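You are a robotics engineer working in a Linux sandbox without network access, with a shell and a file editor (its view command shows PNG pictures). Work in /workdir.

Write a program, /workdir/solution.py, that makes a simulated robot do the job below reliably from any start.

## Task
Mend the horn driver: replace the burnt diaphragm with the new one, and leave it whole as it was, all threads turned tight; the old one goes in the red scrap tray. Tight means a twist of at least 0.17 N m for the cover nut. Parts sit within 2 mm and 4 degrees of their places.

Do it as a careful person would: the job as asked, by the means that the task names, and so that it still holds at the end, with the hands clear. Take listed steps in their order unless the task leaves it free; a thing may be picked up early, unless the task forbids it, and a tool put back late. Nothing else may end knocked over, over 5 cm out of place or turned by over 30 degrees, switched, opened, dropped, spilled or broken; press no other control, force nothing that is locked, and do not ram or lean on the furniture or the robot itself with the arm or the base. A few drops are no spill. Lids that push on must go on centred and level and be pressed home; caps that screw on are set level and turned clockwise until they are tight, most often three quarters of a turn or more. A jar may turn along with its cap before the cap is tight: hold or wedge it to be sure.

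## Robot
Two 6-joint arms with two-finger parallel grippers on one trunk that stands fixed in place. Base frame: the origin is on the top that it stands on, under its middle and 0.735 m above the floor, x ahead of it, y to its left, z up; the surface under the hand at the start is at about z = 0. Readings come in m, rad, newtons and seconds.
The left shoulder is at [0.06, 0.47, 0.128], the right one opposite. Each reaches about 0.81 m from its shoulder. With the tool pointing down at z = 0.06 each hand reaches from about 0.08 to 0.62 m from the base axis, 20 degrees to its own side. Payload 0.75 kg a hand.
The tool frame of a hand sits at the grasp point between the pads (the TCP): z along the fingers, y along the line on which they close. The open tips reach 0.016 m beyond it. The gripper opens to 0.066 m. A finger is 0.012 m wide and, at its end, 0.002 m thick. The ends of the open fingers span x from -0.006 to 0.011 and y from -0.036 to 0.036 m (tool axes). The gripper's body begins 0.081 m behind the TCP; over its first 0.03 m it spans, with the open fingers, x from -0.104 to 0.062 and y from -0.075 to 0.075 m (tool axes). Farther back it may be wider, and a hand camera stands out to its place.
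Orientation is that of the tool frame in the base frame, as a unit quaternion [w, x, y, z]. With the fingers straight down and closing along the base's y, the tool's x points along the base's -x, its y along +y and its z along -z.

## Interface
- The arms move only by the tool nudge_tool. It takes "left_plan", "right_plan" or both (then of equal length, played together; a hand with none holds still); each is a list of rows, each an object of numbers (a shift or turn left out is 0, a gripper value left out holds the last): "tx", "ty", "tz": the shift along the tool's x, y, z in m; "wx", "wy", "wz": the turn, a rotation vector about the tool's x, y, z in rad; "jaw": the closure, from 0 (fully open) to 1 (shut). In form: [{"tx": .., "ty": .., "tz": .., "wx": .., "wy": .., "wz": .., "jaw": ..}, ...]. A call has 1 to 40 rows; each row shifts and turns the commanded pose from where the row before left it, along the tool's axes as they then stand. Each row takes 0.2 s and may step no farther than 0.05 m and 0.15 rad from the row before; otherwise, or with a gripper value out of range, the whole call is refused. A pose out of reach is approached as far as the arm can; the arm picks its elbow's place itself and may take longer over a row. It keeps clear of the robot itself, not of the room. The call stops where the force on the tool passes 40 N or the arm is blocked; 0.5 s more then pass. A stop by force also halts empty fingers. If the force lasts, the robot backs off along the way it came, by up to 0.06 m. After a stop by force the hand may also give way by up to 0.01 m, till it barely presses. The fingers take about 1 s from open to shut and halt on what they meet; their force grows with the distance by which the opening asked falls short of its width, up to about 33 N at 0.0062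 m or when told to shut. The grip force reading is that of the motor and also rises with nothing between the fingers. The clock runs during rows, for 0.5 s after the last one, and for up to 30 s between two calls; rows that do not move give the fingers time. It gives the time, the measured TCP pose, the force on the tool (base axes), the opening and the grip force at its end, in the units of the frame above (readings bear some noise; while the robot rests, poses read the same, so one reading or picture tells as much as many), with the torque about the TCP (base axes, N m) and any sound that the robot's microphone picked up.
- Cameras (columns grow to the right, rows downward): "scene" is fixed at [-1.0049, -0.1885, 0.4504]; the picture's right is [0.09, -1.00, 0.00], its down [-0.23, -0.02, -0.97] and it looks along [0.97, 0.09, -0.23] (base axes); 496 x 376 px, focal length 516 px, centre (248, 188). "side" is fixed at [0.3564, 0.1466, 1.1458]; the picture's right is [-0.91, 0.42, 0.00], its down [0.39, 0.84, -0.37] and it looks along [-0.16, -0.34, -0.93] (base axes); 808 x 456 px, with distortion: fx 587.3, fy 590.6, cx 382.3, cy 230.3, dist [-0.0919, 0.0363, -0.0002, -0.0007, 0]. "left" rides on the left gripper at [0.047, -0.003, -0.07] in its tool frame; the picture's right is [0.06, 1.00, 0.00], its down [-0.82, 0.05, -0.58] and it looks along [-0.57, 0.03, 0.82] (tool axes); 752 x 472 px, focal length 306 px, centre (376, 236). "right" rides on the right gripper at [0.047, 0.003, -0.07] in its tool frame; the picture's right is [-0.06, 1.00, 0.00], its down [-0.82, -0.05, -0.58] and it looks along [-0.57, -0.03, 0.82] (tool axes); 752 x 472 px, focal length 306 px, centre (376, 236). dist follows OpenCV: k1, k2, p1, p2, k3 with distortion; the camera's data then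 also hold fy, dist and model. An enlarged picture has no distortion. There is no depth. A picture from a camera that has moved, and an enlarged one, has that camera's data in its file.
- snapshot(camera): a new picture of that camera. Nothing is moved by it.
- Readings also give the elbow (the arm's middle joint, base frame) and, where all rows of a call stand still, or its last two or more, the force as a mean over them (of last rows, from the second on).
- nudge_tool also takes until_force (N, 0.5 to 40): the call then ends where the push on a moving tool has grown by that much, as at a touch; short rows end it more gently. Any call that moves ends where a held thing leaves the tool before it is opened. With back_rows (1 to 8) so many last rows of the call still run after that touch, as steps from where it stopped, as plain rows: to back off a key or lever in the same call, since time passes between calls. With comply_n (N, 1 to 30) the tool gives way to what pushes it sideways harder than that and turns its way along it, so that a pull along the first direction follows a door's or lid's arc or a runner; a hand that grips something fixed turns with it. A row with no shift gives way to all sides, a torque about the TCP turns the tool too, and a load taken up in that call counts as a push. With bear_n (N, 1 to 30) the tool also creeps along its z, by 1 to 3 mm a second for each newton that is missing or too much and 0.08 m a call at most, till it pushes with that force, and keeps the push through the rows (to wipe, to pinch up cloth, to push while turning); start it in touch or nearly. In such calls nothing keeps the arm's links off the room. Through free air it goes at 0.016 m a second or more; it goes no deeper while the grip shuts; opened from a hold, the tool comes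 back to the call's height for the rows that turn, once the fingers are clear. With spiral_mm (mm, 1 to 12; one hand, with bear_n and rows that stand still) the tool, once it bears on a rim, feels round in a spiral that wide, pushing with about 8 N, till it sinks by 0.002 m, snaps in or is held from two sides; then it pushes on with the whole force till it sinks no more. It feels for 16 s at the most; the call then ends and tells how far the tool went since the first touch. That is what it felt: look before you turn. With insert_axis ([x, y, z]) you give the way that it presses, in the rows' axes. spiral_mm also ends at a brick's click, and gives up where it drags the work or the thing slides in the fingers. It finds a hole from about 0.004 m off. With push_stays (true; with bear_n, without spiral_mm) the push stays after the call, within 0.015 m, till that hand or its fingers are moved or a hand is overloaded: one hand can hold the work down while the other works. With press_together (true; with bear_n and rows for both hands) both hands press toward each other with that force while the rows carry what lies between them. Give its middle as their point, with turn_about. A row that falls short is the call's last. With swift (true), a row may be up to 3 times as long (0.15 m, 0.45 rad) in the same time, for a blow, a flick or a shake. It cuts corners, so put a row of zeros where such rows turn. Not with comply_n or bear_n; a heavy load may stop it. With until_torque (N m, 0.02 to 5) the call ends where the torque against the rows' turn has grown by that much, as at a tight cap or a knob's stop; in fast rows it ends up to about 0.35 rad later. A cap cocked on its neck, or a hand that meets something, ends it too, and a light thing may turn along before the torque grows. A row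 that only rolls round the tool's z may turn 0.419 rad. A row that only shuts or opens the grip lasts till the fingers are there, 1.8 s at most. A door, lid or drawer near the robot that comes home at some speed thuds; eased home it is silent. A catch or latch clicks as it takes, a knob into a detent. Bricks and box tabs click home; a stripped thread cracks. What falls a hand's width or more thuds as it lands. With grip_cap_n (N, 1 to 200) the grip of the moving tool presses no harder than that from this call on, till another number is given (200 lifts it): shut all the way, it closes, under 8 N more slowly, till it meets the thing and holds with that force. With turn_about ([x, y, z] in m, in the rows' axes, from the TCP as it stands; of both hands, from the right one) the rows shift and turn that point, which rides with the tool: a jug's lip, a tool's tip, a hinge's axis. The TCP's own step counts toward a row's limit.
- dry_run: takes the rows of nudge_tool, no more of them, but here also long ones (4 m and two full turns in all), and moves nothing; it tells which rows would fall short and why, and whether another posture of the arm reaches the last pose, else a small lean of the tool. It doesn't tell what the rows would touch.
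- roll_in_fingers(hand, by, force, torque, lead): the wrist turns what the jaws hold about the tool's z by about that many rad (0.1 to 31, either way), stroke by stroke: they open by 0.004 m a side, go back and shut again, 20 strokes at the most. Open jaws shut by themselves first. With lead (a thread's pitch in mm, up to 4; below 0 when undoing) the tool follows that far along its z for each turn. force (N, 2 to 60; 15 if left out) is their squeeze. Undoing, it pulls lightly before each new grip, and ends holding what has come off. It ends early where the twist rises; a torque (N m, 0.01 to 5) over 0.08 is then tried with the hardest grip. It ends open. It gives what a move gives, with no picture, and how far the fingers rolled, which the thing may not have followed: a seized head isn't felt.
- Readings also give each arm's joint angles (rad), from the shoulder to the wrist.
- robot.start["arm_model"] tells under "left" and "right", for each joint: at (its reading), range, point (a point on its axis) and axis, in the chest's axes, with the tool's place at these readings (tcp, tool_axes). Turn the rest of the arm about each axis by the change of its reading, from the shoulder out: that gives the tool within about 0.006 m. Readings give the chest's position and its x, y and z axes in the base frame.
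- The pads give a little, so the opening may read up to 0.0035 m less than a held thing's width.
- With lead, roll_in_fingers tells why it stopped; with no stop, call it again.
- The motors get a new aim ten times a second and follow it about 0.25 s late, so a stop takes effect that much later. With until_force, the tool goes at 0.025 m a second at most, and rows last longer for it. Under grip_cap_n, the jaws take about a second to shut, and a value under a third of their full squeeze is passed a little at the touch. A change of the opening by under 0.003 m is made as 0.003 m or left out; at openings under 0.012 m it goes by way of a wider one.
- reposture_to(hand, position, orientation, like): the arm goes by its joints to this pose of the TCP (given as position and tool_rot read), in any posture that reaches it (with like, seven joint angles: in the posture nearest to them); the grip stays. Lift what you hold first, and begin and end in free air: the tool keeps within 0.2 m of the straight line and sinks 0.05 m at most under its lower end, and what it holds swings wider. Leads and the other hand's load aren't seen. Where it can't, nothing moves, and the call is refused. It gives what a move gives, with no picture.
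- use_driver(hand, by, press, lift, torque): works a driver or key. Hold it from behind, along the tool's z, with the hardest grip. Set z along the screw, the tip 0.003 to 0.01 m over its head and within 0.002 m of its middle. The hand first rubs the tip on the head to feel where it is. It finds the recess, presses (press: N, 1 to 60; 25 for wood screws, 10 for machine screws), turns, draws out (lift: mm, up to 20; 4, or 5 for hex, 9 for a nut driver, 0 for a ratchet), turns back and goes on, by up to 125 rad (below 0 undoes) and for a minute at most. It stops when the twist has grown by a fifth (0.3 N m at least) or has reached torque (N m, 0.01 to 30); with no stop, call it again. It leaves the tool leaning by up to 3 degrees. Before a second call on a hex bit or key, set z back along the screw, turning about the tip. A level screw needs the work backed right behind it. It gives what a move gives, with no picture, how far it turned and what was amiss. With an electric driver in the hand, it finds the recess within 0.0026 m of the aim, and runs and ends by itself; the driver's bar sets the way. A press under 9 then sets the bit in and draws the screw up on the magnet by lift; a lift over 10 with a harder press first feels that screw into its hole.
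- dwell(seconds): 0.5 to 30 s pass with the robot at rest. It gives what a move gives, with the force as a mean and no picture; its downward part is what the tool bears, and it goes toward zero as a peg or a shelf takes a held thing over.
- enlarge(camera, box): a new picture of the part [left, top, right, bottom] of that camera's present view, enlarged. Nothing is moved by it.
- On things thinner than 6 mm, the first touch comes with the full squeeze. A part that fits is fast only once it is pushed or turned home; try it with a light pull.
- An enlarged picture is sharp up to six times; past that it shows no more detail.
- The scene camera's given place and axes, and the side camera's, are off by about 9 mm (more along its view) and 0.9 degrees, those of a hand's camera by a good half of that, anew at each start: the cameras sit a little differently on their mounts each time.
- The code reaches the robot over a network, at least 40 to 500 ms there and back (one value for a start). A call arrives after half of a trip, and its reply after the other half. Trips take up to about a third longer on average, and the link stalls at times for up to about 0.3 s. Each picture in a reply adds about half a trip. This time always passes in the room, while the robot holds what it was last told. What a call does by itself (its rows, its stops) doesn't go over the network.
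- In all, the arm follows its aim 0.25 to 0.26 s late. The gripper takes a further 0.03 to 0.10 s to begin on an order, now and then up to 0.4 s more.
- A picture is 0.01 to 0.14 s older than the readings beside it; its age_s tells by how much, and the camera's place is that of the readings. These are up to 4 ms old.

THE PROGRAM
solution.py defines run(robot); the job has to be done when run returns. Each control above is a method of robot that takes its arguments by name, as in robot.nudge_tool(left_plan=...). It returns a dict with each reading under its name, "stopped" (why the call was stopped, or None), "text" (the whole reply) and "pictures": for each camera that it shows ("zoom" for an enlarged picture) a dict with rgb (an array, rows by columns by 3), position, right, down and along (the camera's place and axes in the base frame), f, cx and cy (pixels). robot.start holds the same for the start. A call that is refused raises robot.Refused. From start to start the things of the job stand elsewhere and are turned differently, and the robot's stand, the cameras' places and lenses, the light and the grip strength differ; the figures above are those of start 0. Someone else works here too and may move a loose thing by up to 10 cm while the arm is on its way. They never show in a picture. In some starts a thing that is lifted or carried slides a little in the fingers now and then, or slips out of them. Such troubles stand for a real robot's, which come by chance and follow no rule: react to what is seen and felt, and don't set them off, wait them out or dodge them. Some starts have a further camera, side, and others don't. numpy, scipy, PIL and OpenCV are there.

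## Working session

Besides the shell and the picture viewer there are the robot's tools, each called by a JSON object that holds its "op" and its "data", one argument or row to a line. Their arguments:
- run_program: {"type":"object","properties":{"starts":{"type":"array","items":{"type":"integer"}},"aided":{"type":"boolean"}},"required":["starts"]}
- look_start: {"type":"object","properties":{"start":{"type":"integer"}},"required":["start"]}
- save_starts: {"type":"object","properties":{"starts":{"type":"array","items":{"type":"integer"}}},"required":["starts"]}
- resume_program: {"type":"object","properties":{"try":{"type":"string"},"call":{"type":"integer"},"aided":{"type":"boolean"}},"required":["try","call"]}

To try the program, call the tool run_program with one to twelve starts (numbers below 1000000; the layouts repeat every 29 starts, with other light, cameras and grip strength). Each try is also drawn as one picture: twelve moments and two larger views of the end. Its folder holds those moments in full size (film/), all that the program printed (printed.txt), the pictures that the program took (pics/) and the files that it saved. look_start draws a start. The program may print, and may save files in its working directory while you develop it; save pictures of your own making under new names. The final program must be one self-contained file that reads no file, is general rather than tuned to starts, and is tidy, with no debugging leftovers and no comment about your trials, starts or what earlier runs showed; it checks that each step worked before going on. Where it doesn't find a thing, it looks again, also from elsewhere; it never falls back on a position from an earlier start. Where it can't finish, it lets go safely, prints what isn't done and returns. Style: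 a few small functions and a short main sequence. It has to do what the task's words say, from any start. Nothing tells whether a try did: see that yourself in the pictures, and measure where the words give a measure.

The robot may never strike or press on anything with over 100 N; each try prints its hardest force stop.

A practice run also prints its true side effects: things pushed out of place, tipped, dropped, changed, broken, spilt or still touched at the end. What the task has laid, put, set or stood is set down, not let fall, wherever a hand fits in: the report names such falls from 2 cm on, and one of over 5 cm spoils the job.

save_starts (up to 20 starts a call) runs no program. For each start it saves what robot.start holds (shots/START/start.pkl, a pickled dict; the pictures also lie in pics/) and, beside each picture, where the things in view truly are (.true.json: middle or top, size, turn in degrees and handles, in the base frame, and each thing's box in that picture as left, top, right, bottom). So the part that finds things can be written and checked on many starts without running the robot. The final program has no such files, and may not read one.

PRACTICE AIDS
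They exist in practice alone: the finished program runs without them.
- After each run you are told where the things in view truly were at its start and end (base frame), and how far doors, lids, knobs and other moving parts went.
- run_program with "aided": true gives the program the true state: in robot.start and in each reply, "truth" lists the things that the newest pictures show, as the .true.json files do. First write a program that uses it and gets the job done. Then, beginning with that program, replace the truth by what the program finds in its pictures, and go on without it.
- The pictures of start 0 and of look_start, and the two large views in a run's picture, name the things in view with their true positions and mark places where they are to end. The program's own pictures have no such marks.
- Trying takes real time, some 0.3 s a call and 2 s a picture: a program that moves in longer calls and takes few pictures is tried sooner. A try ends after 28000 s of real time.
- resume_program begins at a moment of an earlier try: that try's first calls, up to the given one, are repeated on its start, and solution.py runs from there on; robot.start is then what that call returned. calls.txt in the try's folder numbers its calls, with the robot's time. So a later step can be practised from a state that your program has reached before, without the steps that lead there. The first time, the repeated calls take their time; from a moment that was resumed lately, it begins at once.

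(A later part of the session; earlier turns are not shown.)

```bash
cd /workdir && wc -l src/*.py && cat src/a_core.py
```

```text
  456 src/a_core.py
  194 src/b_hand.py
  291 src/c_bench.py
  360 src/d_job.py
   56 src/t10.py
   27 src/t11.py
   40 src/t12.py
   31 src/t13.py
    7 src/t7.py
   12 src/t8.py
    9 src/t9.py
   90 src/z_dev.py
 1573 total
"""Mend a horn driver with the right hand: swap the burnt diaphragm for the new one.

The arm's readings are off by millimetres and degrees, so edge models of the fingers, the driver
and its parts are fitted to the hand camera's pictures, and the hand is steered by those fits.
Poses are 4 x 4 matrices in the base frame, lengths are in metres and angles in radians.
"""
from collections import namedtuple
from contextlib import suppress
from functools import cached_property, partial
from itertools import chain, islice, product
from operator import itemgetter

import cv2
import numpy as np
from numpy.linalg import inv, norm
from scipy.ndimage import distance_transform_edt
from scipy.spatial.transform import Rotation

MM, DEG, UP = 0.001, np.pi / 180, (0, 0, 1)


class Trouble(Exception):
    """A step did not work, and trying again did not help."""


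class Mishap(Trouble):
    """A step went wrong in a way that another try may mend."""


# ---------------------------------------------------------------- geometry

def pose(place=(0, 0, 0), turn=(0, 0, 0)):
    result = np.eye(4)
    result[:3, :3], result[:3, 3] = Rotation.from_rotvec(turn).as_matrix(), place
    return result


def yawed(place, yaw):
    return pose(place, (0, 0, yaw))


def hand_down(place, yaw):
    """The tool pointing straight down, its camera looking the way of yaw."""
    return yawed(place, yaw) @ pose(turn=(0, np.pi, 0))


def yaw_of(frame):
    return np.arctan2(-frame[0, 1], frame[1, 1])


def plumb(tool, height):
    """The tool at this height, pointing straight down."""
    return hand_down((*tool[:2, 3], height), yaw_of(tool))


def bearing(vector):
    return np.arctan2(vector[1], vector[0])


def wrap(angle):
    return (angle + np.pi) % (2 * np.pi) - np.pi


def moved(frame, step):
    """The frame shifted by step[:3] and turned about its origin by step[3:], in the outer axes."""
    result = pose(turn=step[3:]) @ frame
    result[:3, 3] = frame[:3, 3] + step[:3]
    return result


def raised(frame, height):
    return pose((0, 0, height)) @ frame


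def step_between(start, end):
    return np.r_[end[:3, 3] - start[:3, 3], Rotation.from_matrix(end[:3, :3] @ start[:3, :3].T).as_rotvec()]


def offset(frame, place):
    """How far the frame lies beside the place and how far above it."""
    return norm((frame - place)[:2, 3]), (frame - place)[2, 3]


def tilt(frame):
    return np.arccos(frame[2, 2].clip(-1, 1))


def carried(frame, points):
    return np.asarray(points) @ frame[:3, :3].T + frame[:3, 3]


def spread(flat, up, lean, yaw):
    """Standard deviations of a pose: level and upright in mm, lean and yaw in degrees."""
    return np.array([flat * MM, flat * MM, up * MM, lean * DEG, lean * DEG, yaw * DEG])


def grid(flat, up, pitch):
    """Shifts of up to flat to the sides and up to up in height, the latter twice as far apart."""
    sides, heights = [np.arange(-(size // step), size // step + 1) * step
                      for size, step in ((flat, pitch), (up, 2 * pitch))]
    return np.stack(np.meshgrid(sides, sides, heights), -1).reshape(-1, 3)


def turns(axis, reach, pitch):
    """Turns about the axis by up to so many degrees either way."""
    return [pose(turn=np.multiply(axis, angle * DEG)) for angle in np.arange(-reach, reach + 1, pitch)]


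def tumbles(pitch):
    """Turns that point the z axis every way, about so many degrees apart."""
    return [yawed((0, 0, 0), yaw) @ pose(turn=(0, lean, 0)) for lean in np.arange(0, 181, pitch) * DEG
            for yaw in np.linspace(-np.pi, np.pi, int(360 / pitch * np.sin(lean)) + 1, endpoint=False)]


# ---------------------------------------------------------------- shapes, measured in mm

# edges: rows of a point and its tangent; solids: upright cylinders (x, y, radius, foot, top);
# barrel: whether the first of these is truly round, so that its flanks show as edges
Shape = namedtuple("Shape", "edges solids barrel", defaults=[False])


def rim(radius, z, x=0, count=48):
    angles = (np.arange(count) + 0.5) * 2 * np.pi / count
    cos, sin = np.cos(angles), np.sin(angles)
    return np.c_[x + radius * cos, radius * sin, z + 0 * cos, -sin, cos, 0 * cos]


def line(start, end, count):
    start, way = np.array(start), np.subtract(end, start)
    shares = (np.arange(count)[:, None] + 0.5) / count
    return np.c_[start + shares * way, np.tile(way / norm(way), (count, 1))]


def polygon(radius, z, count):
    corners = rim(radius, z, count=count)[:, :3]
    return np.vstack([line(start, end, 4) for start, end in zip(corners, np.roll(corners, 1, 0))])


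def mirrored(*edges):
    """These edges with their mirror images in x and in y."""
    return np.vstack([edge * ((x, y, 1) * 2) for edge in edges for x in (1, -1) for y in (1, -1)])


def shape(edges, solids=(), barrel=False):
    return Shape(np.vstack(edges) * MM, np.reshape(solids, (-1, 5)) * MM, barrel)


def flanks(solid, eye):
    """The edges along a cylinder about the z axis as seen from this point, the more the longer they look."""
    _, _, radius, foot, top = solid
    aside = norm(eye[:2])
    angles = bearing(eye) + np.arccos(radius / max(aside, radius)) * np.array([1, -1])
    heights = np.linspace(foot, top, 2 + int(20 * max(aside - radius, 0) / norm(eye) * (top - foot) / radius))[1:-1]
    return np.reshape([(radius * np.cos(angle), radius * np.sin(angle), z, 0, 0, MM)
                       for angle in angles for z in heights], (-1, 6))


def placed(model, frame):
    """The shape at this frame; solids that lean give way to upright ones around them."""
    x, y, radius, foot, top = model.solids.T
    middles, half = carried(frame, np.c_[x, y, (foot + top) / 2]), (top - foot) / 2
    rise = half * abs(frame[2, 2]) + radius * np.sin(tilt(frame))
    return Shape(np.c_[carried(frame, model.edges[:, :3]), model.edges[:, 3:] @ frame[:3, :3].T],
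                 np.c_[middles[:, :2], np.hypot(radius, half * np.sin(tilt(frame))), middles[:, 2:] + np.c_[-rise, rise]])


def joined(*models):
    return Shape(np.vstack([model.edges for model in models]), np.vstack([model.solids for model in models]))


def finger_shape(gap):
    y = gap / MM / 2 - 0.1
    edges = np.vstack([line((6.7, y, 16), (0.1, y, 16.1), 10),
                       line((-2.3, y + 0.2, 14.1), (-19.43, y + 4.99, -33), 24),
                       line((8.64, y + 2.11, 14.8), (13.17, y + 12.25, -8), 20)])
    return shape([edges, edges * ((1, -1, 1) * 2)])


def finger_hull(gap, side):
    corners = [(8.4, 0, 16), (8.4, 1.6, 16), (-1.6, 0, 16), (-27, 7, -54), (-19, 50, -54), (20, 40, -43),
               (16.5, 20, -25)]
    return (np.array(corners) * MM + (0, gap / 2, 0)) * (1, side, 1)


def hand_hull(gap):
    """Points all over the fingers, the camera, the gripper's body and the wrist, in the tool frame."""
    half = gap / MM / 2
    steps = [((-2, 9), half + 2, 16), ((-10, 13), half + 12, -8), ((-17, 17), half + 20, -25), ((-22, 20), half + 40, -43),
             ((30, 66), 22, -62), ((-40, 40), 75, -81), ((-104, 62), 45, -81), ((-104, 62), 45, -115), ((-45, 45), 45, -200)]
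    return np.array([(x, y, z) for ends, half, z in steps
                     for x in np.linspace(*ends, 2 + (ends[1] - ends[0]) // 20)
                     for y in (np.linspace(-half, half, 5) if z < -50 else (-half, half))]) * MM


BODY = shape([rim(56.04, 60, count=96), rim(60, 21.2, count=60), rim(2, 73.9, 44, 8), rim(2, 73.9, -44, 8),
              rim(4.8, 6.8, 80, 8), rim(4.8, 6.8, -80, 8),
              mirrored(line((67.7, 16, 4.8), (67.7, 58, 4.8), 10), line((0, 61.8, 4.8), (64, 61.8, 4.8), 13),
                       line((89.9, 0, 3.4), (89.9, 10, 3.4), 2), line((70, 12.1, 3.4), (88, 12.1, 3.4), 4))],
             [(0, 0, 59.5, 22, 43), (0, 0, 55.8, 5, 60), (0, 0, 91, 0, 3.4), (44, 0, 3.6, 60, 73), (-44, 0, 3.6, 60, 73)])
COVER = shape([rim(16.04, 26.4), rim(25.96, 26), rim(29, 23), rim(29, 0), rim(26, 0),
               *[rim(3.9, z, x, 8) for x in (-44, 44) for z in (0, 6)],
               mirrored(*[line((31, 10.9, z), (53, 10.9, z), 8) for z in (0.5, 6)],
                        *[line((54, 0, z), (54, 9, z), 3) for z in (0.3, 5.8)])],
              [(0, 0, 29, 0, 23), (0, 0, 26, 0, 26)] + [(x, 0, 11, 0.3, 6) for x in (-43, -32, 32, 43)], True)
NUT = shape([rim(3.17, 13, count=24), polygon(12.55, 13, 12), polygon(12.55, 4, 12),
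             rim(6.7, 0, count=16), rim(3, 0, count=24)], [(0, 0, 12.4, 4, 13), (0, 0, 6.5, 0, 13)], True)
DIAPHRAGM = shape([rim(20, 15.75), rim(25, 15.1), rim(25, 7), rim(17, 0)],
                  [(0, 0, 25, 7, 15.1), (0, 0, 17, 0, 15), (0, 0, 12, 15, 22)], True)
TRAY = shape([mirrored(line((69, 0, 30), (69, 48, 30), 12), line((0, 59, 30), (58, 59, 30), 14))],
             [(x, y, 7, 0, 29) for x, y in mirrored(line((69, 0, 0), (69, 56, 0), 5), line((0, 59, 0), (66, 59, 0), 6))[:, :2]]
             + [(0, 0, 75, 0, 4)])
STAND = shape([np.zeros((0, 6))], [(0, 0, 50, 0, 60), (0, 0, 33, 0, 110), (-25, 0, 30, 0, 170), (-60, 0, 40, 0, 400)])

# where the parts belong on the driver
HALF_TURN = yawed((0, 0, 0), np.pi)
DIAPHRAGM_SEAT, COVER_SEAT = pose((0, 0, 53 * MM)), pose((0, 0, 60 * MM))
NUT_SEATS = [turn @ pose((-44 * MM, 0, 66 * MM)) for turn in (np.eye(4), HALF_TURN)]
DRIVER = joined(BODY, placed(COVER, COVER_SEAT), *[placed(NUT, seat) for seat in NUT_SEATS])


TABLE_HUE = np.array([0.77, 1, 0.85])


def is_red(red, green, blue):
    return red > 1.17 * np.maximum(green, blue)


def is_blue(red, green, blue):
    return (blue > 1.4 * red) & (blue > 1.1 * green)


def is_table(red, green, blue):
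    return (green > 1.13 * red + 2) & (green > 0.95 * blue)


def is_metal(*rgb):
    return ~is_table(*rgb)


def is_burnt(*rgb):
    return ~is_table(*rgb) & ~is_blue(*rgb)


class Part:
    """A thing on the bench, painted in a colour along a ring (radius and height), and where it was last seen.

    The fingers pinch it across width at the height of its waist; it looks the same after a turn by period.
    """

    def __init__(self, name, model, colour, ring, period, width=0, waist=0):
        self.name, self.model, self.colour, self.paint = name, model, colour, rim(*ring, count=12)[:, :3] * MM
        self.period, self.width, self.waist = period, width * MM, waist * MM
        self.coat = 0.35 if width else 0.85               # the least share of the ring that shows the colour
        self.place = self.seat = None

    @property
    def radius(self):
        return max(norm(self.model.solids[:, :2], axis=1) + self.model.solids[:, 2])

    @property
    def spins(self):
        return turns(UP, self.period // 2, 3)

    @cached_property
    def core(self):
        """The shape without what sticks out of the round part that the fingers take."""
        near = norm(self.model.edges[:, :2], axis=1) < self.width / 2 + MM
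        return self.model._replace(edges=self.model.edges[near][::2]) if self.width else self.model

    @property
    def axis(self):
        return np.outer((0, self.model.solids[:, 4].max()), UP)

    def corners(self, frame):
        return carried(frame, np.r_[self.model.edges[::4, :3], self.axis])

    def middle(self, frame):
        return carried(frame, self.axis.mean(0))

    def lying(self, attitude, spot):
        """The pose in which the part, turned like this, has its middle over the spot and its round part rests on it."""
        lowest = carried(attitude, np.r_[self.core.edges[:, :3], self.axis])[:, 2].min()
        return pose(spot - np.r_[self.middle(attitude)[:2], lowest]) @ attitude

    def shows_colour(self, view, frame):
        """Whether the picture has the part's colour at this pose; bare metal may mirror any colour."""
        shown, painted = view.coloured(self.colour, carried(frame, self.paint))
        return self.colour is is_metal or painted.sum() >= self.coat * shown.sum()

    @property
    def sits(self):
        if self.seat is None or self.place is None:
            return False
        beside, above = offset(self.place, self.seat)
        return beside < 2 * MM and abs(above) < 1.5 * MM and tilt(self.place) < 4 * DEG


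# ---------------------------------------------------------------- pictures

class View:
    """A picture, with the camera's pose and a mask of what the fingers and their load hide."""

    def __init__(self, picture):
        self.rgb, self.focal = picture["rgb"], picture["f"]
        self.middle = np.array([picture["cx"], picture["cy"]]) - 0.5
        axes = np.c_[picture["right"], picture["down"], picture["along"]]
        self.camera = pose(picture["position"], Rotation.from_matrix(axes).as_rotvec())
        self.masked, self.gains = np.zeros(self.rgb.shape[:2], np.uint8), np.ones(3)

    def shrunk(self, scale):
        small = View.__new__(View)
        small.rgb, small.masked = [cv2.resize(image, None, fx=scale, fy=scale, interpolation=cv2.INTER_AREA)
                                   for image in (self.rgb, self.masked)]
        small.focal, small.middle, small.camera = self.focal * scale, (self.middle + 0.5) * scale - 0.5, self.camera
        return small

    @cached_property
    def slopes(self):
        smooth = cv2.GaussianBlur(self.rgb.astype(np.float32), (0, 0), 0.7)
        return cv2.Sobel(smooth, -1, 1, 0) / 8, cv2.Sobel(smooth, -1, 0, 1) / 8

    @cached_property
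    def grain(self):
        """Cosine and sine of twice the direction across the edge at each pixel, fading where there is none."""
        x, y = self.slopes
        xx, xy, yy = [cv2.GaussianBlur((a * b).sum(2), (0, 0), 1.5) for a, b in ((x, x), (x, y), (y, y))]
        return np.dstack([xx - yy, 2 * xy]) * ((self.masked == 0) / (xx + yy + 30))[..., None]

    def scale(self, point):
        """Pixels to the metre at this point."""
        return self.focal / max(carried(inv(self.camera), point)[2], 30 * MM)

    def pixels(self, points):
        local = carried(inv(self.camera), points)
        return local[..., :2] / np.maximum(local[..., 2:], MM) * self.focal + self.middle

    def mask(self, points, margin=4):
        hull = cv2.convexHull(self.pixels(points).clip(-20000, 20000).round().astype(np.int32))
        cv2.fillPoly(self.masked, [hull], 1)
        cv2.polylines(self.masked, [hull], True, 1, 2 * margin)
        vars(self).pop("grain", None)

    def sample(self, image, pixels):
        """Which of the pixels show the bench, and the image's values there."""
        inside = ((pixels > 4) & (pixels < np.array(self.masked.shape[::-1]) - 5)).all(-1)
        columns, rows = np.moveaxis(np.where(inside[..., None], pixels, 0).round().astype(int), -1, 0)
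        return inside & (self.masked[rows, columns] == 0), image[rows, columns]

    def coloured(self, colour, points):
        """Which of the points are shown, and which are shown in this colour."""
        shown, rgb = self.sample(cv2.blur(self.rgb, (3, 3)), self.pixels(points))
        return shown, shown & colour(*np.moveaxis(rgb * self.gains, -1, 0))

    def balance(self):
        """Gains that undo the camera's colour cast, taking the greenest quarter of the picture for the table."""
        rgb = self.rgb[::4, ::4].reshape(-1, 3).astype(float)
        table = np.median(rgb[np.argsort(rgb[:, 0] - rgb[:, 1])[:len(rgb) // 4]], 0)
        return TABLE_HUE * table[1] / table

    def unhidden(self, model, frame):
        """The model's edges that its solids do not hide."""
        eye = (self.camera - frame)[:3, 3] @ frame[:3, :3]
        edges = np.r_[model.edges, flanks(model.solids[0], eye)] if model.barrel else model.edges
        solids = model.solids[:, None] + np.array([0, 0, -0.4, 0.2, -0.2]) * MM
        rays, offsets = eye - edges[:, :3], edges[:, :2] - solids[..., :2]
        enter, leave = np.sort([(solids[..., end] - edges[:, 2]) / rays[:, 2] for end in (3, 4)], 0).clip(0, 1)
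        nearest = (-(offsets * rays[:, :2]).sum(2) / ((rays[:, :2] ** 2).sum(1) + 1e-12)).clip(enter, leave)
        hidden = (enter < leave) & (norm(offsets + nearest[..., None] * rays[:, :2], axis=2) < solids[..., 2])
        return edges[~hidden.any(0)]

    def project(self, edges, frame):
        """The edges' pixels and their normals in the picture."""
        pixels = self.pixels(carried(frame, edges[:, :3]))
        along = self.pixels(carried(frame, edges[:, :3] + 0.1 * edges[:, 3:])) - pixels
        return pixels, along[:, ::-1] * (1, -1) / (norm(along, axis=1, keepdims=True) + 1e-12)

    def outline(self, model, frame):
        """The model's edge points that can be seen, with their pixels and normals."""
        edges = self.unhidden(model, frame)
        pixels, normals = self.project(edges, frame)
        shown, _ = self.sample(self.masked, pixels)
        return edges[shown, :3], pixels[shown], normals[shown]

    def edges_near(self, pixels, normals, reach):
        """How far along each normal the likeliest edge lies, and a weight from its contrast."""
        offsets = np.arange(-2 * reach - 1, 2 * reach + 1.01, 0.5)
        tangents = normals[:, ::-1] * (1, -1)
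        tracks = [(pixels + k * tangents)[:, None] + offsets[:, None] * normals[:, None] for k in (-1, 0, 1)]
        x, y = [sum(cv2.remap(slope, track.astype(np.float32), None, cv2.INTER_CUBIC) for track in tracks) / 3
                for slope in self.slopes]
        across, along = [norm(x * way[:, None, :1] + y * way[:, None, 1:], axis=2) for way in (normals, tangents)]
        before, here, after = across[:, :-2], across[:, 1:-1], across[:, 2:]
        peaks = (here > before) & (here >= after) & (here > 2 * along[:, 1:-1]) & (here > 2.5)
        merit = peaks * np.sqrt(here) * np.exp(-0.5 * (offsets[1:-1] / reach) ** 2)
        best = np.arange(len(pixels)), merit.argmax(1)
        bend = np.minimum(before[best] - 2 * here[best] + after[best], -1e-6)
        distances = offsets[1:-1][best[1]] + peaks[best] * 0.25 * (before[best] - after[best]) / bend
        return distances, peaks[best] * np.minimum(here[best] / 15, 1)

    def merit(self, model, frame):
        """The share of the model's whole outline that lies on edges, in the direction where it is least."""
        pixels, normals = self.project(self.unhidden(model, frame), frame)
        distances, weights = self.edges_near(pixels, normals, 1.5)
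        matched = self.sample(self.masked, pixels)[0] & (abs(distances) < 1.2) & (weights > 0)
        crowds = np.exp(-((pixels[:, None] - pixels) ** 2).sum(2) / 18).sum(1, keepdims=True)
        lengths = (normals @ rim(1, 0, count=12)[:, :2].T) ** 2 / crowds
        return (matched @ lengths / lengths.sum(0)).min()

    def best_shift(self, model, frame, shifts):
        """How well the model's outline lies along edges at the best of these shifts of the frame, and that pose."""
        edges = self.unhidden(model, frame)
        x, y = self.project(edges, frame)[1].T
        points, moves = np.float32(carried(inv(self.camera) @ frame, edges[:, :3])), np.float32(shifts @ self.camera[:3, :3])
        right, down, along = points.T[:, None] + moves.T[..., None]
        zoom, middle = np.float32(self.focal) / along.clip(np.float32(MM)), np.float32(self.middle)
        grain = cv2.remap(self.grain, right * zoom + middle[0], down * zoom + middle[1], cv2.INTER_NEAREST)
        pattern = np.float32(np.c_[x * x - y * y, 2 * x * y])
        pattern -= pattern.mean(0)                        # so that a mere straight edge scores nothing
        scores = grain.reshape(len(shifts), -1) @ pattern.ravel() / (norm(pattern) + 1e-6)
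        return scores.max(), pose(shifts[scores.argmax()]) @ frame

    def search(self, model, frames, shifts):
        batches = np.array_split(shifts, len(shifts) // 5000 + 1)
        return max((self.best_shift(model, frame, batch) for frame in frames for batch in batches), key=itemgetter(0))[1]

    def locate(self, model, guess, flat, up, sigma, spins=(np.eye(4),)):
        """Search within so many mm of the guess and fit the model there; give the share that matches and the pose."""
        pitch = 2.5 * norm((guess - self.camera)[:3, 3]) / self.focal
        start = self.search(model, [guess], grid(flat * MM, up * MM, pitch))
        start = self.search(model, [start @ spin for spin in spins], grid(pitch, 0, pitch))
        return max((fit([self], model, frame, frame, sigma) for frame in (start, guess)), key=itemgetter(0))


def fit(views, model, frame, prior, sigma, reaches=(4, 3, 2, 2, 1.5, 1)):
    """Draw the model onto the views' edges; give the share of its outline that matches, and its pose."""
    for reach in reaches:
        matches = []
        for view in views:
            points, pixels, normals = view.outline(model, frame)
            if len(points) < 24:
                return 0.0, frame
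            distances, weights = view.edges_near(pixels, normals, reach)
            matches.append((view, points, pixels + distances[:, None] * normals, normals, weights))
        weights = np.concatenate([match[-1] for match in matches])

        def misses(trial):
            return np.concatenate([((view.pixels(carried(trial, points)) - found) * normals).sum(1)
                                   for view, points, found, normals, _ in matches])

        for _ in range(3):
            miss = misses(frame)
            slope = np.array([misses(moved(frame, 1e-6 * way)) - miss for way in np.eye(6)]) / 1e-6
            weighted = slope * weights / (1 + (2 * miss / reach) ** 2)
            pull = weighted @ miss + step_between(prior, frame) / sigma ** 2
            frame = moved(frame, -np.linalg.solve(weighted @ slope.T + np.diag(sigma ** -2.0), pull))
    return np.mean((abs(miss) < 0.8) & (weights > 0)), frame
```

```bash
cd /workdir && cat src/b_hand.py
```

```text
# ---------------------------------------------------------------- the arm

OPEN = 66 * MM
CARRY, HIGH = 125 * MM, 310 * MM                          # heights that clear the driver, and the leaflet too
TIP, PINCH = 16 * MM, 11 * MM                             # from the TCP to the fingers' ends, and to where they pinch
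AXES = ("tx", "ty", "tz", "wx", "wy", "wz")
JOINTS = [0, 1, 3, 4, 5, 6]
SLACK = np.array([1, 11, 6, 1, 2, 2]) * 0.001             # how far each joint trails its aim as a rule
FRICTION = np.array([3, 12, 10, 4, 5, 6]) * 0.001         # and how far at most
NIMBLE = [1, 3, 4, 5]                                     # of these joints, the shoulder and the wrist's three


def swung(grasp, angle):
    """The pose of a part in the tool frame after it has swung between the pads by this angle."""
    return pose((0, 0, PINCH), (0, angle, 0)) @ pose((0, 0, -PINCH)) @ grasp


class Hand:
    """The right arm and its camera. Poses are true ones, as far as the last sight of the driver tells."""

    def __init__(self, robot):
        self.robot, self.reply = robot, robot.start
        self.error, self.lag, self.gains = np.zeros(6), np.zeros(6), np.ones(3)
        self.mount = inv(self.reading) @ View(robot.start["pictures"]["right"]).camera
        self.shoulder = np.array(robot.start["arm_model"]["right"]["point"][0][:2])

    @property
    def reading(self):
        w, x, y, z = self.reply["right_tool_rot"]
        return pose(self.reply["right_position"], Rotation.from_quat([x, y, z, w]).as_rotvec())

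    @property
    def pose(self):
        return moved(self.reading, self.error)

    @property
    def gap(self):
        return self.reply["right_finger_gap"]

    @property
    def twist(self):
        """The torque that holds the hand back from turning clockwise."""
        return self.reply["right_ft_torque"][2]

    def wrist(self, tool):
        """The angle of the last joint with the tool pointing down at this pose."""
        return wrap(bearing(tool[:2, 3] - self.shoulder) - yaw_of(tool))

    def jacobian(self):
        model, links, axes, points = self.robot.start["arm_model"]["right"], np.eye(4), [], []
        for joint in JOINTS:
            axis, point = np.array(model["axis"][joint]), np.array(model["point"][joint])
            axes.append(links[:3, :3] @ axis)
            points.append(carried(links, point))
            angle = self.reply["right_joint angles"][joint] - model["at"][joint]
            links = links @ pose(point, axis * angle) @ pose(-point)
        return np.c_[np.cross(axes, carried(links, model["tcp"]) - np.array(points)), axes].T

    def rows(self, steps):
        """Steps in the base's axes, as rows in the axes of the moving tool."""
        frame = self.reading
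        for step in steps:
            yield dict(zip(AXES, np.r_[step[:3] @ frame[:3, :3], step[3:] @ frame[:3, :3]].tolist()))
            frame = moved(frame, step)

    def play(self, rows, touching=False, **options):
        """Play rows of the tool's steps and keep count of the joints' lag; give the reason of a stop."""
        aim, rows = self.reading, list(rows)
        for row in rows:
            step = [row.get(name, 0) for name in AXES]
            aim = aim @ pose(step[:3], step[3:])
        self.reply = self.robot.nudge_tool(right_plan=rows, **options)
        self.lag = self.lag + np.linalg.solve(self.jacobian(), step_between(self.reading, aim))
        if not touching:
            self.lag = self.lag.clip(-FRICTION, FRICTION)
        if self.reply["stopped"]:
            self.lag = np.zeros(6)
        return self.reply["stopped"]

    def shift(self, step, pace=25 * MM, **options):
        """Take up the joints' slack, then shift and turn the aim by this step in the base's axes."""
        jacobian = self.jacobian()
        slack = jacobian @ (SLACK * np.tanh(np.linalg.solve(jacobian, step) / 0.0015) - self.lag)
        count = int(np.clip(np.ceil(max(norm(step[:3]) / pace, norm(step[3:]) / 0.14)), 1, 39))
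        slack /= max(1, norm(slack[:3]) / 0.04, norm(slack[3:]) / 0.1)
        return self.play(self.rows([slack] + [step / count] * count), **options)

    def press(self, force, drag):
        """Sink until the load bears on something with this force, and keep it so while dragging it this way."""
        still, count = [np.zeros(6)] * 7, min(int(norm(drag) / (2 * MM)) + 1, 26)
        steps = still + [np.r_[drag, 0, 0, 0] / count] * count + still
        self.check(self.play(self.rows(steps), bear_n=force, insert_axis=(-self.reading[2, :3]).tolist()))

    def toward(self, goal, **options):
        return self.shift(step_between(self.pose, goal), **options)

    def eased(self, goal, frame=None):
        """The step that brings the tool, or a frame riding on it, to a goal close by, letting it lean a little.

        Base and elbow stick and slip by millimetres, so only the shoulder and the wrist take part.
        """
        jacobian, frame = self.jacobian()[:, NIMBLE], self.pose if frame is None else frame
        effect = np.r_[jacobian[:3] + np.cross(jacobian[3:].T, (frame - self.pose)[:3, 3]).T, jacobian[5:]]
        return jacobian @ np.linalg.solve(effect, step_between(frame, goal)[[0, 1, 2, 5]])

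    def near(self, goal, distance, turn=1.5 * DEG):
        miss = step_between(self.pose, goal)
        return norm(miss[:3] * (1, 1, 0.7)) < distance and norm(miss[3:5]) < 2.5 * DEG and abs(miss[5]) < turn

    def go(self, goal, within=3 * MM, **options):
        """Move through free air until the hand is this near to the goal, or as near as a few tries bring it."""
        for _ in range(4):
            if self.near(goal, within):
                return
            step = self.eased(goal) if self.near(goal, 5 * MM, np.pi) else step_between(self.pose, goal)
            self.check(self.shift(step, **options))
        if norm((goal - self.pose)[:3, 3]) > 15 * MM:
            raise Mishap("the hand does not get where it should")

    def check(self, stopped):
        if stopped:
            raise Mishap("the part slipped out" if "left the tool" in stopped else "the hand met something")

    def rise(self, height, **options):
        self.check(self.toward(raised(self.pose, height), **options))

    def back_off(self, distance):
        self.check(self.toward(self.pose @ pose((0, 0, -distance)), pace=8 * MM))

    def crossing(self, goal):
        """The step to the goal's place and yaw, turning the way that the wrist allows."""
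        swing = wrap(bearing(goal[:2, 3] - self.shoulder) - bearing(self.pose[:2, 3] - self.shoulder))
        turn = swing + self.reply["right_joint angles"][6] - self.wrist(goal)
        return np.r_[(goal - self.pose)[:3, 3], 0, 0, turn + wrap(yaw_of(goal) - yaw_of(self.pose) - turn)]

    def reaches(self, goal):
        crossing = self.crossing(plumb(goal, max(goal[2, 3], CARRY)))
        steps = [crossing, step_between(moved(self.pose, crossing), goal)]
        return "every row is in reach" in self.robot.dry_run(right_plan=list(self.rows(steps)))["text"]

    def travel(self, goal, height):
        """Rise to this height with the hand plumb, cross to above the goal and sink to it."""
        above = plumb(goal, max(height, goal[2, 3]))
        if offset(self.pose, goal)[0] > 20 * MM or abs(self.crossing(goal)[5]) > 20 * DEG:
            clear = plumb(self.pose, max(above[2, 3], self.pose[2, 3]))
            if not self.near(clear, 5 * MM):
                self.check(self.toward(clear))
            self.check(self.shift(self.crossing(above)))
            self.go(above, 8 * MM)
        self.go(goal, pace=15 * MM)

    def jaws(self, gap):
        self.play([{"jaw": 1 - min(gap / OPEN, 1)}], touching=True)

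    def look(self, box=None):
        """A picture from the hand, or an enlarged part of it."""
        if box:
            view = View(self.robot.enlarge(camera="right", box=box)["pictures"]["zoom"])
        else:
            view = View(self.robot.snapshot(camera="right")["pictures"]["right"])
        view.camera, view.gains = self.pose @ self.mount, self.gains
        for side in (1, -1):
            view.mask(carried(self.pose, finger_hull(self.gap, side)))
        return view

    def close_up(self, view, point):
        """An enlarged picture around this point, if that is far off and the hand still where it took the view."""
        size, zoom = np.array(view.masked.shape[::-1]), min(3 / MM / view.scale(point), 6)
        if zoom < 1.2 or not np.allclose(view.camera, self.pose @ self.mount):
            return view
        corner = (view.pixels(point) - size / zoom / 2).clip(0, size - size / zoom)
        return self.look([int(side) for side in (*corner, *corner + size / zoom)])

    def calibrate(self):
        """Find the camera's colour cast, and from the open fingers in its pictures how it truly sits on the hand."""
        fingers, given, whole = finger_shape(OPEN), inv(self.mount), self.look()
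        self.gains = whole.balance()
        corners = whole.pixels(carried(self.pose, [(15 * MM, -50 * MM, TIP), (-20 * MM, 50 * MM, 0)]))
        views = [whole, self.look([int(side) for side in corners.ravel()])]
        for view in views:
            view.camera, view.masked[:] = np.eye(4), 0
        sigma = spread(4, 8, 0.7, 0.7)
        _, tool = fit([whole], fingers, whole.search(fingers, [given], grid(10 * MM, 18 * MM, 0.6 * MM)), given, sigma)
        match, tool = fit(views, fingers, tool, given, sigma, (3, 2, 1.5, 1))
        if match > 0.7:
            self.mount = inv(tool)
        return match > 0.7

    def correct(self, view, seen, true):
        """A fixed thing was just seen at one pose and is known to be at another: mend the hand's pose by it."""
        self.error = step_between(self.reading, true @ inv(seen) @ self.pose)
        view.camera = self.pose @ self.mount
```

```bash
cd /workdir && cat src/c_bench.py
```

```text
# ---------------------------------------------------------------- what is where

LOOKOUTS = [(0.13, -0.2), (0.15, -0.36), (0.28, -0.2), (0.3, -0.4), (0.22, -0.02), (0, -0.25)]
CELL = 5 * MM
CELLS = grid(0.6, 0, CELL).reshape(-1, round(len(grid(0.6, 0, CELL)) ** 0.5), 3)


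def cells_of(points):
    columns, rows = np.moveaxis(((points - CELLS[0, 0]) / CELL).round().astype(int)[..., :2], -1, 0)
    return rows.clip(0, len(CELLS) - 1), columns.clip(0, len(CELLS) - 1)


def relief(solids):
    """The height of these solids over each cell of the table."""
    heights = np.zeros(CELLS.shape[:2])
    for x, y, radius, _, top in solids:
        heights = np.maximum(heights, top * (norm(CELLS[..., :2] - (x, y), axis=2) < radius))
    return heights


def distinct(scored, differ):
    """The poses in the order of their scores, without those that are like a better one."""
    frames = [frame for _, frame in sorted(scored, key=itemgetter(0), reverse=True)]
    while frames:
        yield frames[0]
        frames = [frame for frame in frames[1:] if differ(frames[0], frame)]


def trials(part, view, spots, pitch):
    """Score and pose of the part on the best of these spots, for attitudes so many degrees apart."""
    middle = spots.mean(0)
    small = view.shrunk(min(20 * (45 / pitch) ** 0.5 / (part.width or part.radius) / view.scale(middle), 1))
    return [small.best_shift(part.core, part.lying(attitude, middle), spots - middle)
            for attitude in (tumbles(pitch) if part.width else turns(UP, 90, pitch / 3))]


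def examine(part, view, spot, depth):
    """Merit and pose of the best fit of the part at about this spot, in any attitude."""
    size, sigma = part.width or part.radius, spread(20, depth, 8 if part.width else 4, 4)
    found, fits = trials(part, view, spot + grid(size / 2, 0, size / 20), 15), []
    small = view.shrunk(min(35 / size / view.scale(spot), 1))
    for guess in islice(distinct(found, lambda one, other: one[:3, 2] @ other[:3, 2] < 0.85), 6):
        _, seen = small.locate(part.model, guess, 3, depth, sigma, part.spins)
        _, seen = view.locate(part.model, seen, 2, 0, sigma, part.spins)
        likely = abs(offset(seen, guess)[1]) < (depth + 12) * MM and part.shows_colour(view, seen)
        fits.append((view.merit(part.model, seen) * likely, seen))
    return max(fits, key=lambda fit: fit[0] - 0.05 * fit[1][2, 2])      # upside down, parts show fainter edges


class Bench:
    """The driver, its parts and the room around them, as the hand's camera has seen them."""

    def __init__(self, hand):
        self.hand, self.held, self.grasp, self.askew = hand, None, None, False
        self.driver = Part("driver", DRIVER, is_red, (10, 86), 180)
        self.tray = Part("scrap tray", TRAY, is_red, (51, 28), 180)
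        self.cover = Part("cover", COVER, is_metal, (20, 13), 180, 58, 15)
        self.old = Part("burnt diaphragm", DIAPHRAGM, is_burnt, (22.5, 12), 0, 50, 15.5)
        self.new = Part("new diaphragm", DIAPHRAGM, is_blue, (22.5, 12), 0, 50, 15.5)
        self.nuts = [Part(f"{which} nut", NUT, is_metal, (8, 9), 30, 24.2, 9) for which in ("first", "second")]
        self.parts = [self.tray, self.cover, self.old, self.new, *self.nuts]
        self.clutter = np.zeros(CELLS.shape[:2])

    @property
    def load(self):
        """The pose of the held part."""
        return self.hand.pose @ self.grasp

    def over_driver(self, frame):
        return offset(frame, self.driver.place)[0] < 60 * MM

    def solids(self, without=()):
        """The solids of the driver's body and of the parts that lie about."""
        things = [(part.model, part.place) for part in self.parts if part not in (*without, self.held)]
        things = [placed(*thing) for thing in [(BODY, self.driver.place), *things] if thing[1] is not None]
        return np.vstack([STAND.solids[:0]] + [thing.solids for thing in things])

    def look(self):
        """A picture, by which the grasp on a held part and, over the driver, the hand's pose are mended."""
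        view = self.hand.look()
        if self.held:
            self.check_grasp(view)
        if self.over_driver(self.hand.pose) and not self.sight_driver(view):
            raise Mishap("the driver is not to be seen under the hand")
        return view

    def check_grasp(self, view):
        part, guess = self.held, self.load
        if self.hand.gap < 3 * MM:
            raise Mishap(f"the {part.name} slipped out")
        spins = turns(UP, min(part.period // 2, 15), 3)
        match, seen = view.locate(part.model, guess, 4, 4, spread(5, 5, 3, 2), spins)
        for angle in sorted(range(-100, 101, 10), key=abs):
            if match < 0.65:
                guess = self.hand.pose @ swung(self.grasp, angle * DEG)
                trial = view.locate(part.model, guess, 10, 10, spread(10, 10, 6, 2), spins)
                centred = abs(carried(inv(self.hand.pose), part.middle(trial[1]))[1]) < 4 * MM
                if centred and view.merit(part.model, trial[1]) > view.merit(part.model, seen):
                    match, seen = trial
        if match > 0.45:
            self.grasp = inv(self.hand.pose) @ seen
        self.askew = match <= 0.45 or tilt(hand_down((0, 0, 0), 0) @ self.grasp) > 12 * DEG
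        for x, _, radius, foot, top in part.model.solids:
            view.mask(carried(seen, np.vstack([rim(radius, z, x, 16)[:, :3] for z in (foot, top)])), 7)

    def sight_driver(self, view):
        """Mend the hand's pose by the driver's body, which is bolted down; tell whether it was seen."""
        place = self.driver.place
        body = Shape(BODY.edges, placed(Shape(BODY.edges, self.solids()), inv(place)).solids)
        match, seen = view.locate(body, place, 4, 2, spread(3, 3, 0.7, 0.7))
        if match < 0.85:
            wide = view.locate(body, place, 24, 10, spread(15, 10, 3, 3), turns(UP, 6, 2))
            match, seen = wide if wide[0] > match + 0.05 else (match, seen)
        if match > 0.55:
            self.hand.correct(view, seen, place)
        return match > 0.55

    def sees(self, part, view, reach):
        """Tell whether the part is within so many mm of its place, and note where it is."""
        match, seen = view.locate(part.model, part.place, reach, min(reach, 6), spread(reach, 5, 2, 2), part.spins)
        found = match > (0.5 if part is self.cover else 0.6) and part.shows_colour(view, seen)
        if found:
            part.place = seen
        return found

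    def footing(self, part, places):
        """How high the part would stand at these places."""
        return relief(self.solids([part, *[other for other in self.parts if not other.sits]]))[cells_of(places)]

    def candidates(self, part, view):
        """Places on the table or the driver that show the part's colour amid bare table or known things."""
        places = grid(0.4, 0, max(part.width / 12, 2 * MM) if part.width else 2.5 * MM) + (*view.camera[:2, 3], 0)
        places[:, 2] = self.footing(part, places)
        places = places[view.coloured(is_metal, places + part.paint.mean(0))[1]]
        places = places[view.coloured(part.colour, places[:, None] + part.paint)[1].mean(1) > part.coat - 0.05]
        sighted = Shape(np.c_[places + part.paint.mean(0), places], self.solids([part]))
        places = view.unhidden(sighted, np.eye(4))[:, 3:]
        around = places[:, None] + rim(part.radius + 12 * MM, 0, count=12)[:, :3]
        shown, bare = view.coloured(is_table, around)
        known = shown & (relief(self.solids([part]))[cells_of(around)] > 0)
        return places[(bare | known).sum(1) > 0.4 * shown.sum(1)]

    def hunches(self, part, view):
        """Rough poses of the part in the picture, the likeliest first."""
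        places = self.candidates(part, view)
        keys = places[:, :2] // (30 * MM) @ (1000, 1)
        found = [max(trials(part, view, places[keys == key], 45), key=itemgetter(0)) for key in np.unique(keys)]
        return distinct(found, lambda one, other: norm(part.middle(one) - part.middle(other)) > part.radius)

    def sightings(self, part, view, depth):
        """Merit and pose of the best few fits of the part anywhere in the picture, its height known to so many mm."""
        others = [other.middle(other.place) for other in self.parts
                  if other is not part and other.place is not None and other.width >= part.width > 0]
        for hunch in islice(self.hunches(part, view), 8 if part.width else 3):
            middle = part.middle(hunch)
            close = self.hand.close_up(view, middle) if part.width else view
            merit, seen = examine(part, close, (*middle[:2], self.footing(part, middle)), depth)
            if all(norm((part.middle(seen) - other) * (1, 1, 1.8)) > 22 * MM for other in others):
                yield merit, seen

    def spot(self, part, views, depth=6):
        """The part's likeliest pose in these pictures, or None; the better it shows, the fewer of them are used."""
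        merit, best = 0.5, None
        for count, view in enumerate(views):
            for sighting in self.sightings(part, view, depth):
                merit, best = max((merit, best), sighting, key=itemgetter(0))
                if best is not None and merit > 0.75 - 0.02 * count:
                    return best
        return best

    def viewpoints(self, middle, height, back):
        """Pictures of the bench around this pose, looking each way from so far back."""
        for yaw in yaw_of(self.hand.pose) + np.arange(6) * 60 * DEG:
            goal = hand_down(carried(yawed((*middle[:2, 3], height), yaw), (-back, 0, 0)), yaw)
            if self.handy(goal) and self.crowding(self.ground(), goal, OPEN) == 0 and self.hand.reaches(goal):
                self.travel(goal)
                yield self.overlook()

    def overlook(self):
        view = self.hand.look()
        self.sight_driver(view)
        return view

    def find(self, part, views):
        """Look for a part in these pictures and then from elsewhere, and note where it is."""
        rings = [(self.hand.pose, 0.18, 0.07), (self.hand.pose, HIGH, 0.07), (self.driver.place, HIGH, -0.08)]
        seen = self.spot(part, chain(views, *[self.viewpoints(*ring) for ring in rings]))
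        if seen is None:
            raise Trouble(f"the {part.name} is not to be found")
        about = part.place is not None and abs(wrap(yaw_of(seen) - yaw_of(part.place))) > np.pi / 2
        part.place = seen @ HALF_TURN if about else seen

    def find_driver(self):
        calibrated = False
        self.hand.jaws(OPEN)
        for lookout in LOOKOUTS:
            self.hand.travel(hand_down((*lookout, HIGH), 0), HIGH)
            calibrated = calibrated or self.hand.calibrate()
            view = self.hand.look()
            seen = self.spot(self.driver, [view], 20) if calibrated else None
            if seen is not None:
                self.driver.place = yawed((*seen[:2, 3], 0), yaw_of(seen))
                return self.hand.correct(view, seen, self.driver.place)
        raise Trouble("the driver is not to be found")

    def square_up(self):
        """Place the driver by two sights of it from apart, since positions read truer than angles."""
        place, read, local = self.driver.place, [], []
        yaw = bearing(place[:2, 3] - self.hand.shoulder)
        for back in (180 * MM, 30 * MM):
            self.hand.travel(hand_down(carried(yawed((*place[:2, 3], HIGH), yaw), (-back, 0, 0)), yaw), HIGH)
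            view = self.hand.look()
            if not self.sight_driver(view):
                raise Trouble("the driver is not to be seen again")
            read.append(self.hand.reading[:3, 3])
            local.append(carried(inv(place), self.hand.pose[:3, 3]))
        yaw = bearing(read[1] - read[0]) - bearing(local[1] - local[0])
        self.driver.place = yawed((*carried(yawed(read[1], yaw), -local[1])[:2], 0), yaw)
        self.hand.correct(view, place, self.driver.place)

    def survey(self):
        """Find the driver, the new diaphragm and the tray, and map whatever else stands on the table."""
        self.find_driver()
        self.square_up()
        for part, seat in zip((self.old, self.cover, *self.nuts), (DIAPHRAGM_SEAT, COVER_SEAT, *NUT_SEATS)):
            part.place, part.seat = self.driver.place @ seat, self.driver.place @ seat
        self.new.seat = self.old.seat
        views = list(self.viewpoints(self.driver.place, HIGH, 70 * MM))
        self.map_clutter(views)
        for part in (self.new, self.tray):
            self.find(part, views)
            part.place = yawed((*part.middle(part.place)[:2], 0), yaw_of(part.place))
        self.map_clutter(views)

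    def map_clutter(self, views):
        """Take what is neither bare table nor a known thing for something tall with steep sides."""
        shown, bare = np.any([view.coloured(is_table, CELLS) for view in views], 0)
        known = relief(np.vstack([self.solids(), STAND.solids])) > 0
        free = bare | (distance_transform_edt(~known) * CELL < 20 * MM)
        taken = cv2.morphologyEx((shown & ~free).astype(np.uint8), cv2.MORPH_OPEN, np.ones((3, 3))) > 0
        taken = distance_transform_edt(~taken) < distance_transform_edt(~free)
        self.clutter = np.minimum(distance_transform_edt(taken) * CELL * 3, HIGH - 40 * MM)

    def ground(self, without=()):
        return np.maximum(self.clutter, relief(np.vstack([self.solids(without), STAND.solids])))

    def crowding(self, ground, tool, gap):
        """How deep the hand at this pose would dip into things, the more so the nearer to them it is."""
        hull = hand_hull(gap)
        points = carried(tool, hull) - np.outer(hull[:, 2] < -50 * MM, (0, 0, 10 * MM))
        if self.held:
            points = np.r_[points, self.held.corners(tool @ self.grasp)]
        ring = rim(1, 0, count=8)[:, :3]
        return sum(weight * (ground[cells_of(points[:, None] + margin * ring)] - points[:, 2:]).clip(0).sum() / 800
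                   for margin, weight in ((3 * MM, 30), (10 * MM, 5), (20 * MM, 1)))

    def travel(self, goal):
        """Go to the goal by the lowest way that has room."""
        ground, start, step = self.ground(), self.hand.pose, self.hand.crossing(goal)

        def cost(height):
            way = [plumb(moved(start, share * step), height) for share in np.linspace(0, 1, 12)]
            return sum(self.crowding(ground, tool, self.hand.gap) for tool in way) + 0.01 * height
        self.hand.travel(goal, min(np.linspace(CARRY, HIGH, 6), key=cost))

    def handy(self, tool):
        """Whether the arm would be neither stretched nor cramped at this pose."""
        wrist = carried(tool, (0, 0, -0.2))[:2]
        return 0.17 < norm(wrist - self.hand.shoulder) < 0.52 and norm(wrist) > 60 * MM and abs(self.hand.wrist(tool)) < 2.8

    def roomiest(self, options, tools_of, gap, without=None, toll=lambda option: 0):
        """The option whose poses of the hand are in reach and have most room, need least turning and cost least toll."""
        ground = self.ground([without])

        def cost(option):
            tools = tools_of(option)
            return sum(self.crowding(ground, tool, gap) + 0.002 * (not self.handy(tool)) for tool in tools) \
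                + 1e-5 * abs(wrap(yaw_of(tools[0]) - yaw_of(self.hand.pose))) + toll(option)
        for option in sorted(options, key=cost):
            if all(self.hand.reaches(tool) for tool in tools_of(option)):
                return option
        raise Trouble("the hand does not reach there")

    def free_spots(self, part):
        """Places on the table near the hand, each with a toll for its distance and for want of room for the part."""
        from_robot = np.minimum(norm(CELLS, axis=2) - 0.1, norm(CELLS[..., :2] - self.hand.shoulder, axis=2) - 0.19)
        room = np.minimum(distance_transform_edt(self.ground() == 0) * CELL, from_robot) - part.radius
        tolls = (norm(CELLS[..., :2] - self.hand.pose[:2, 3], axis=2) + 6 * (35 * MM - room).clip(0)).ravel() / 100
        return [(CELLS.reshape(-1, 3)[cell], tolls[cell]) for cell in tolls.argsort()[:600:5]]
```

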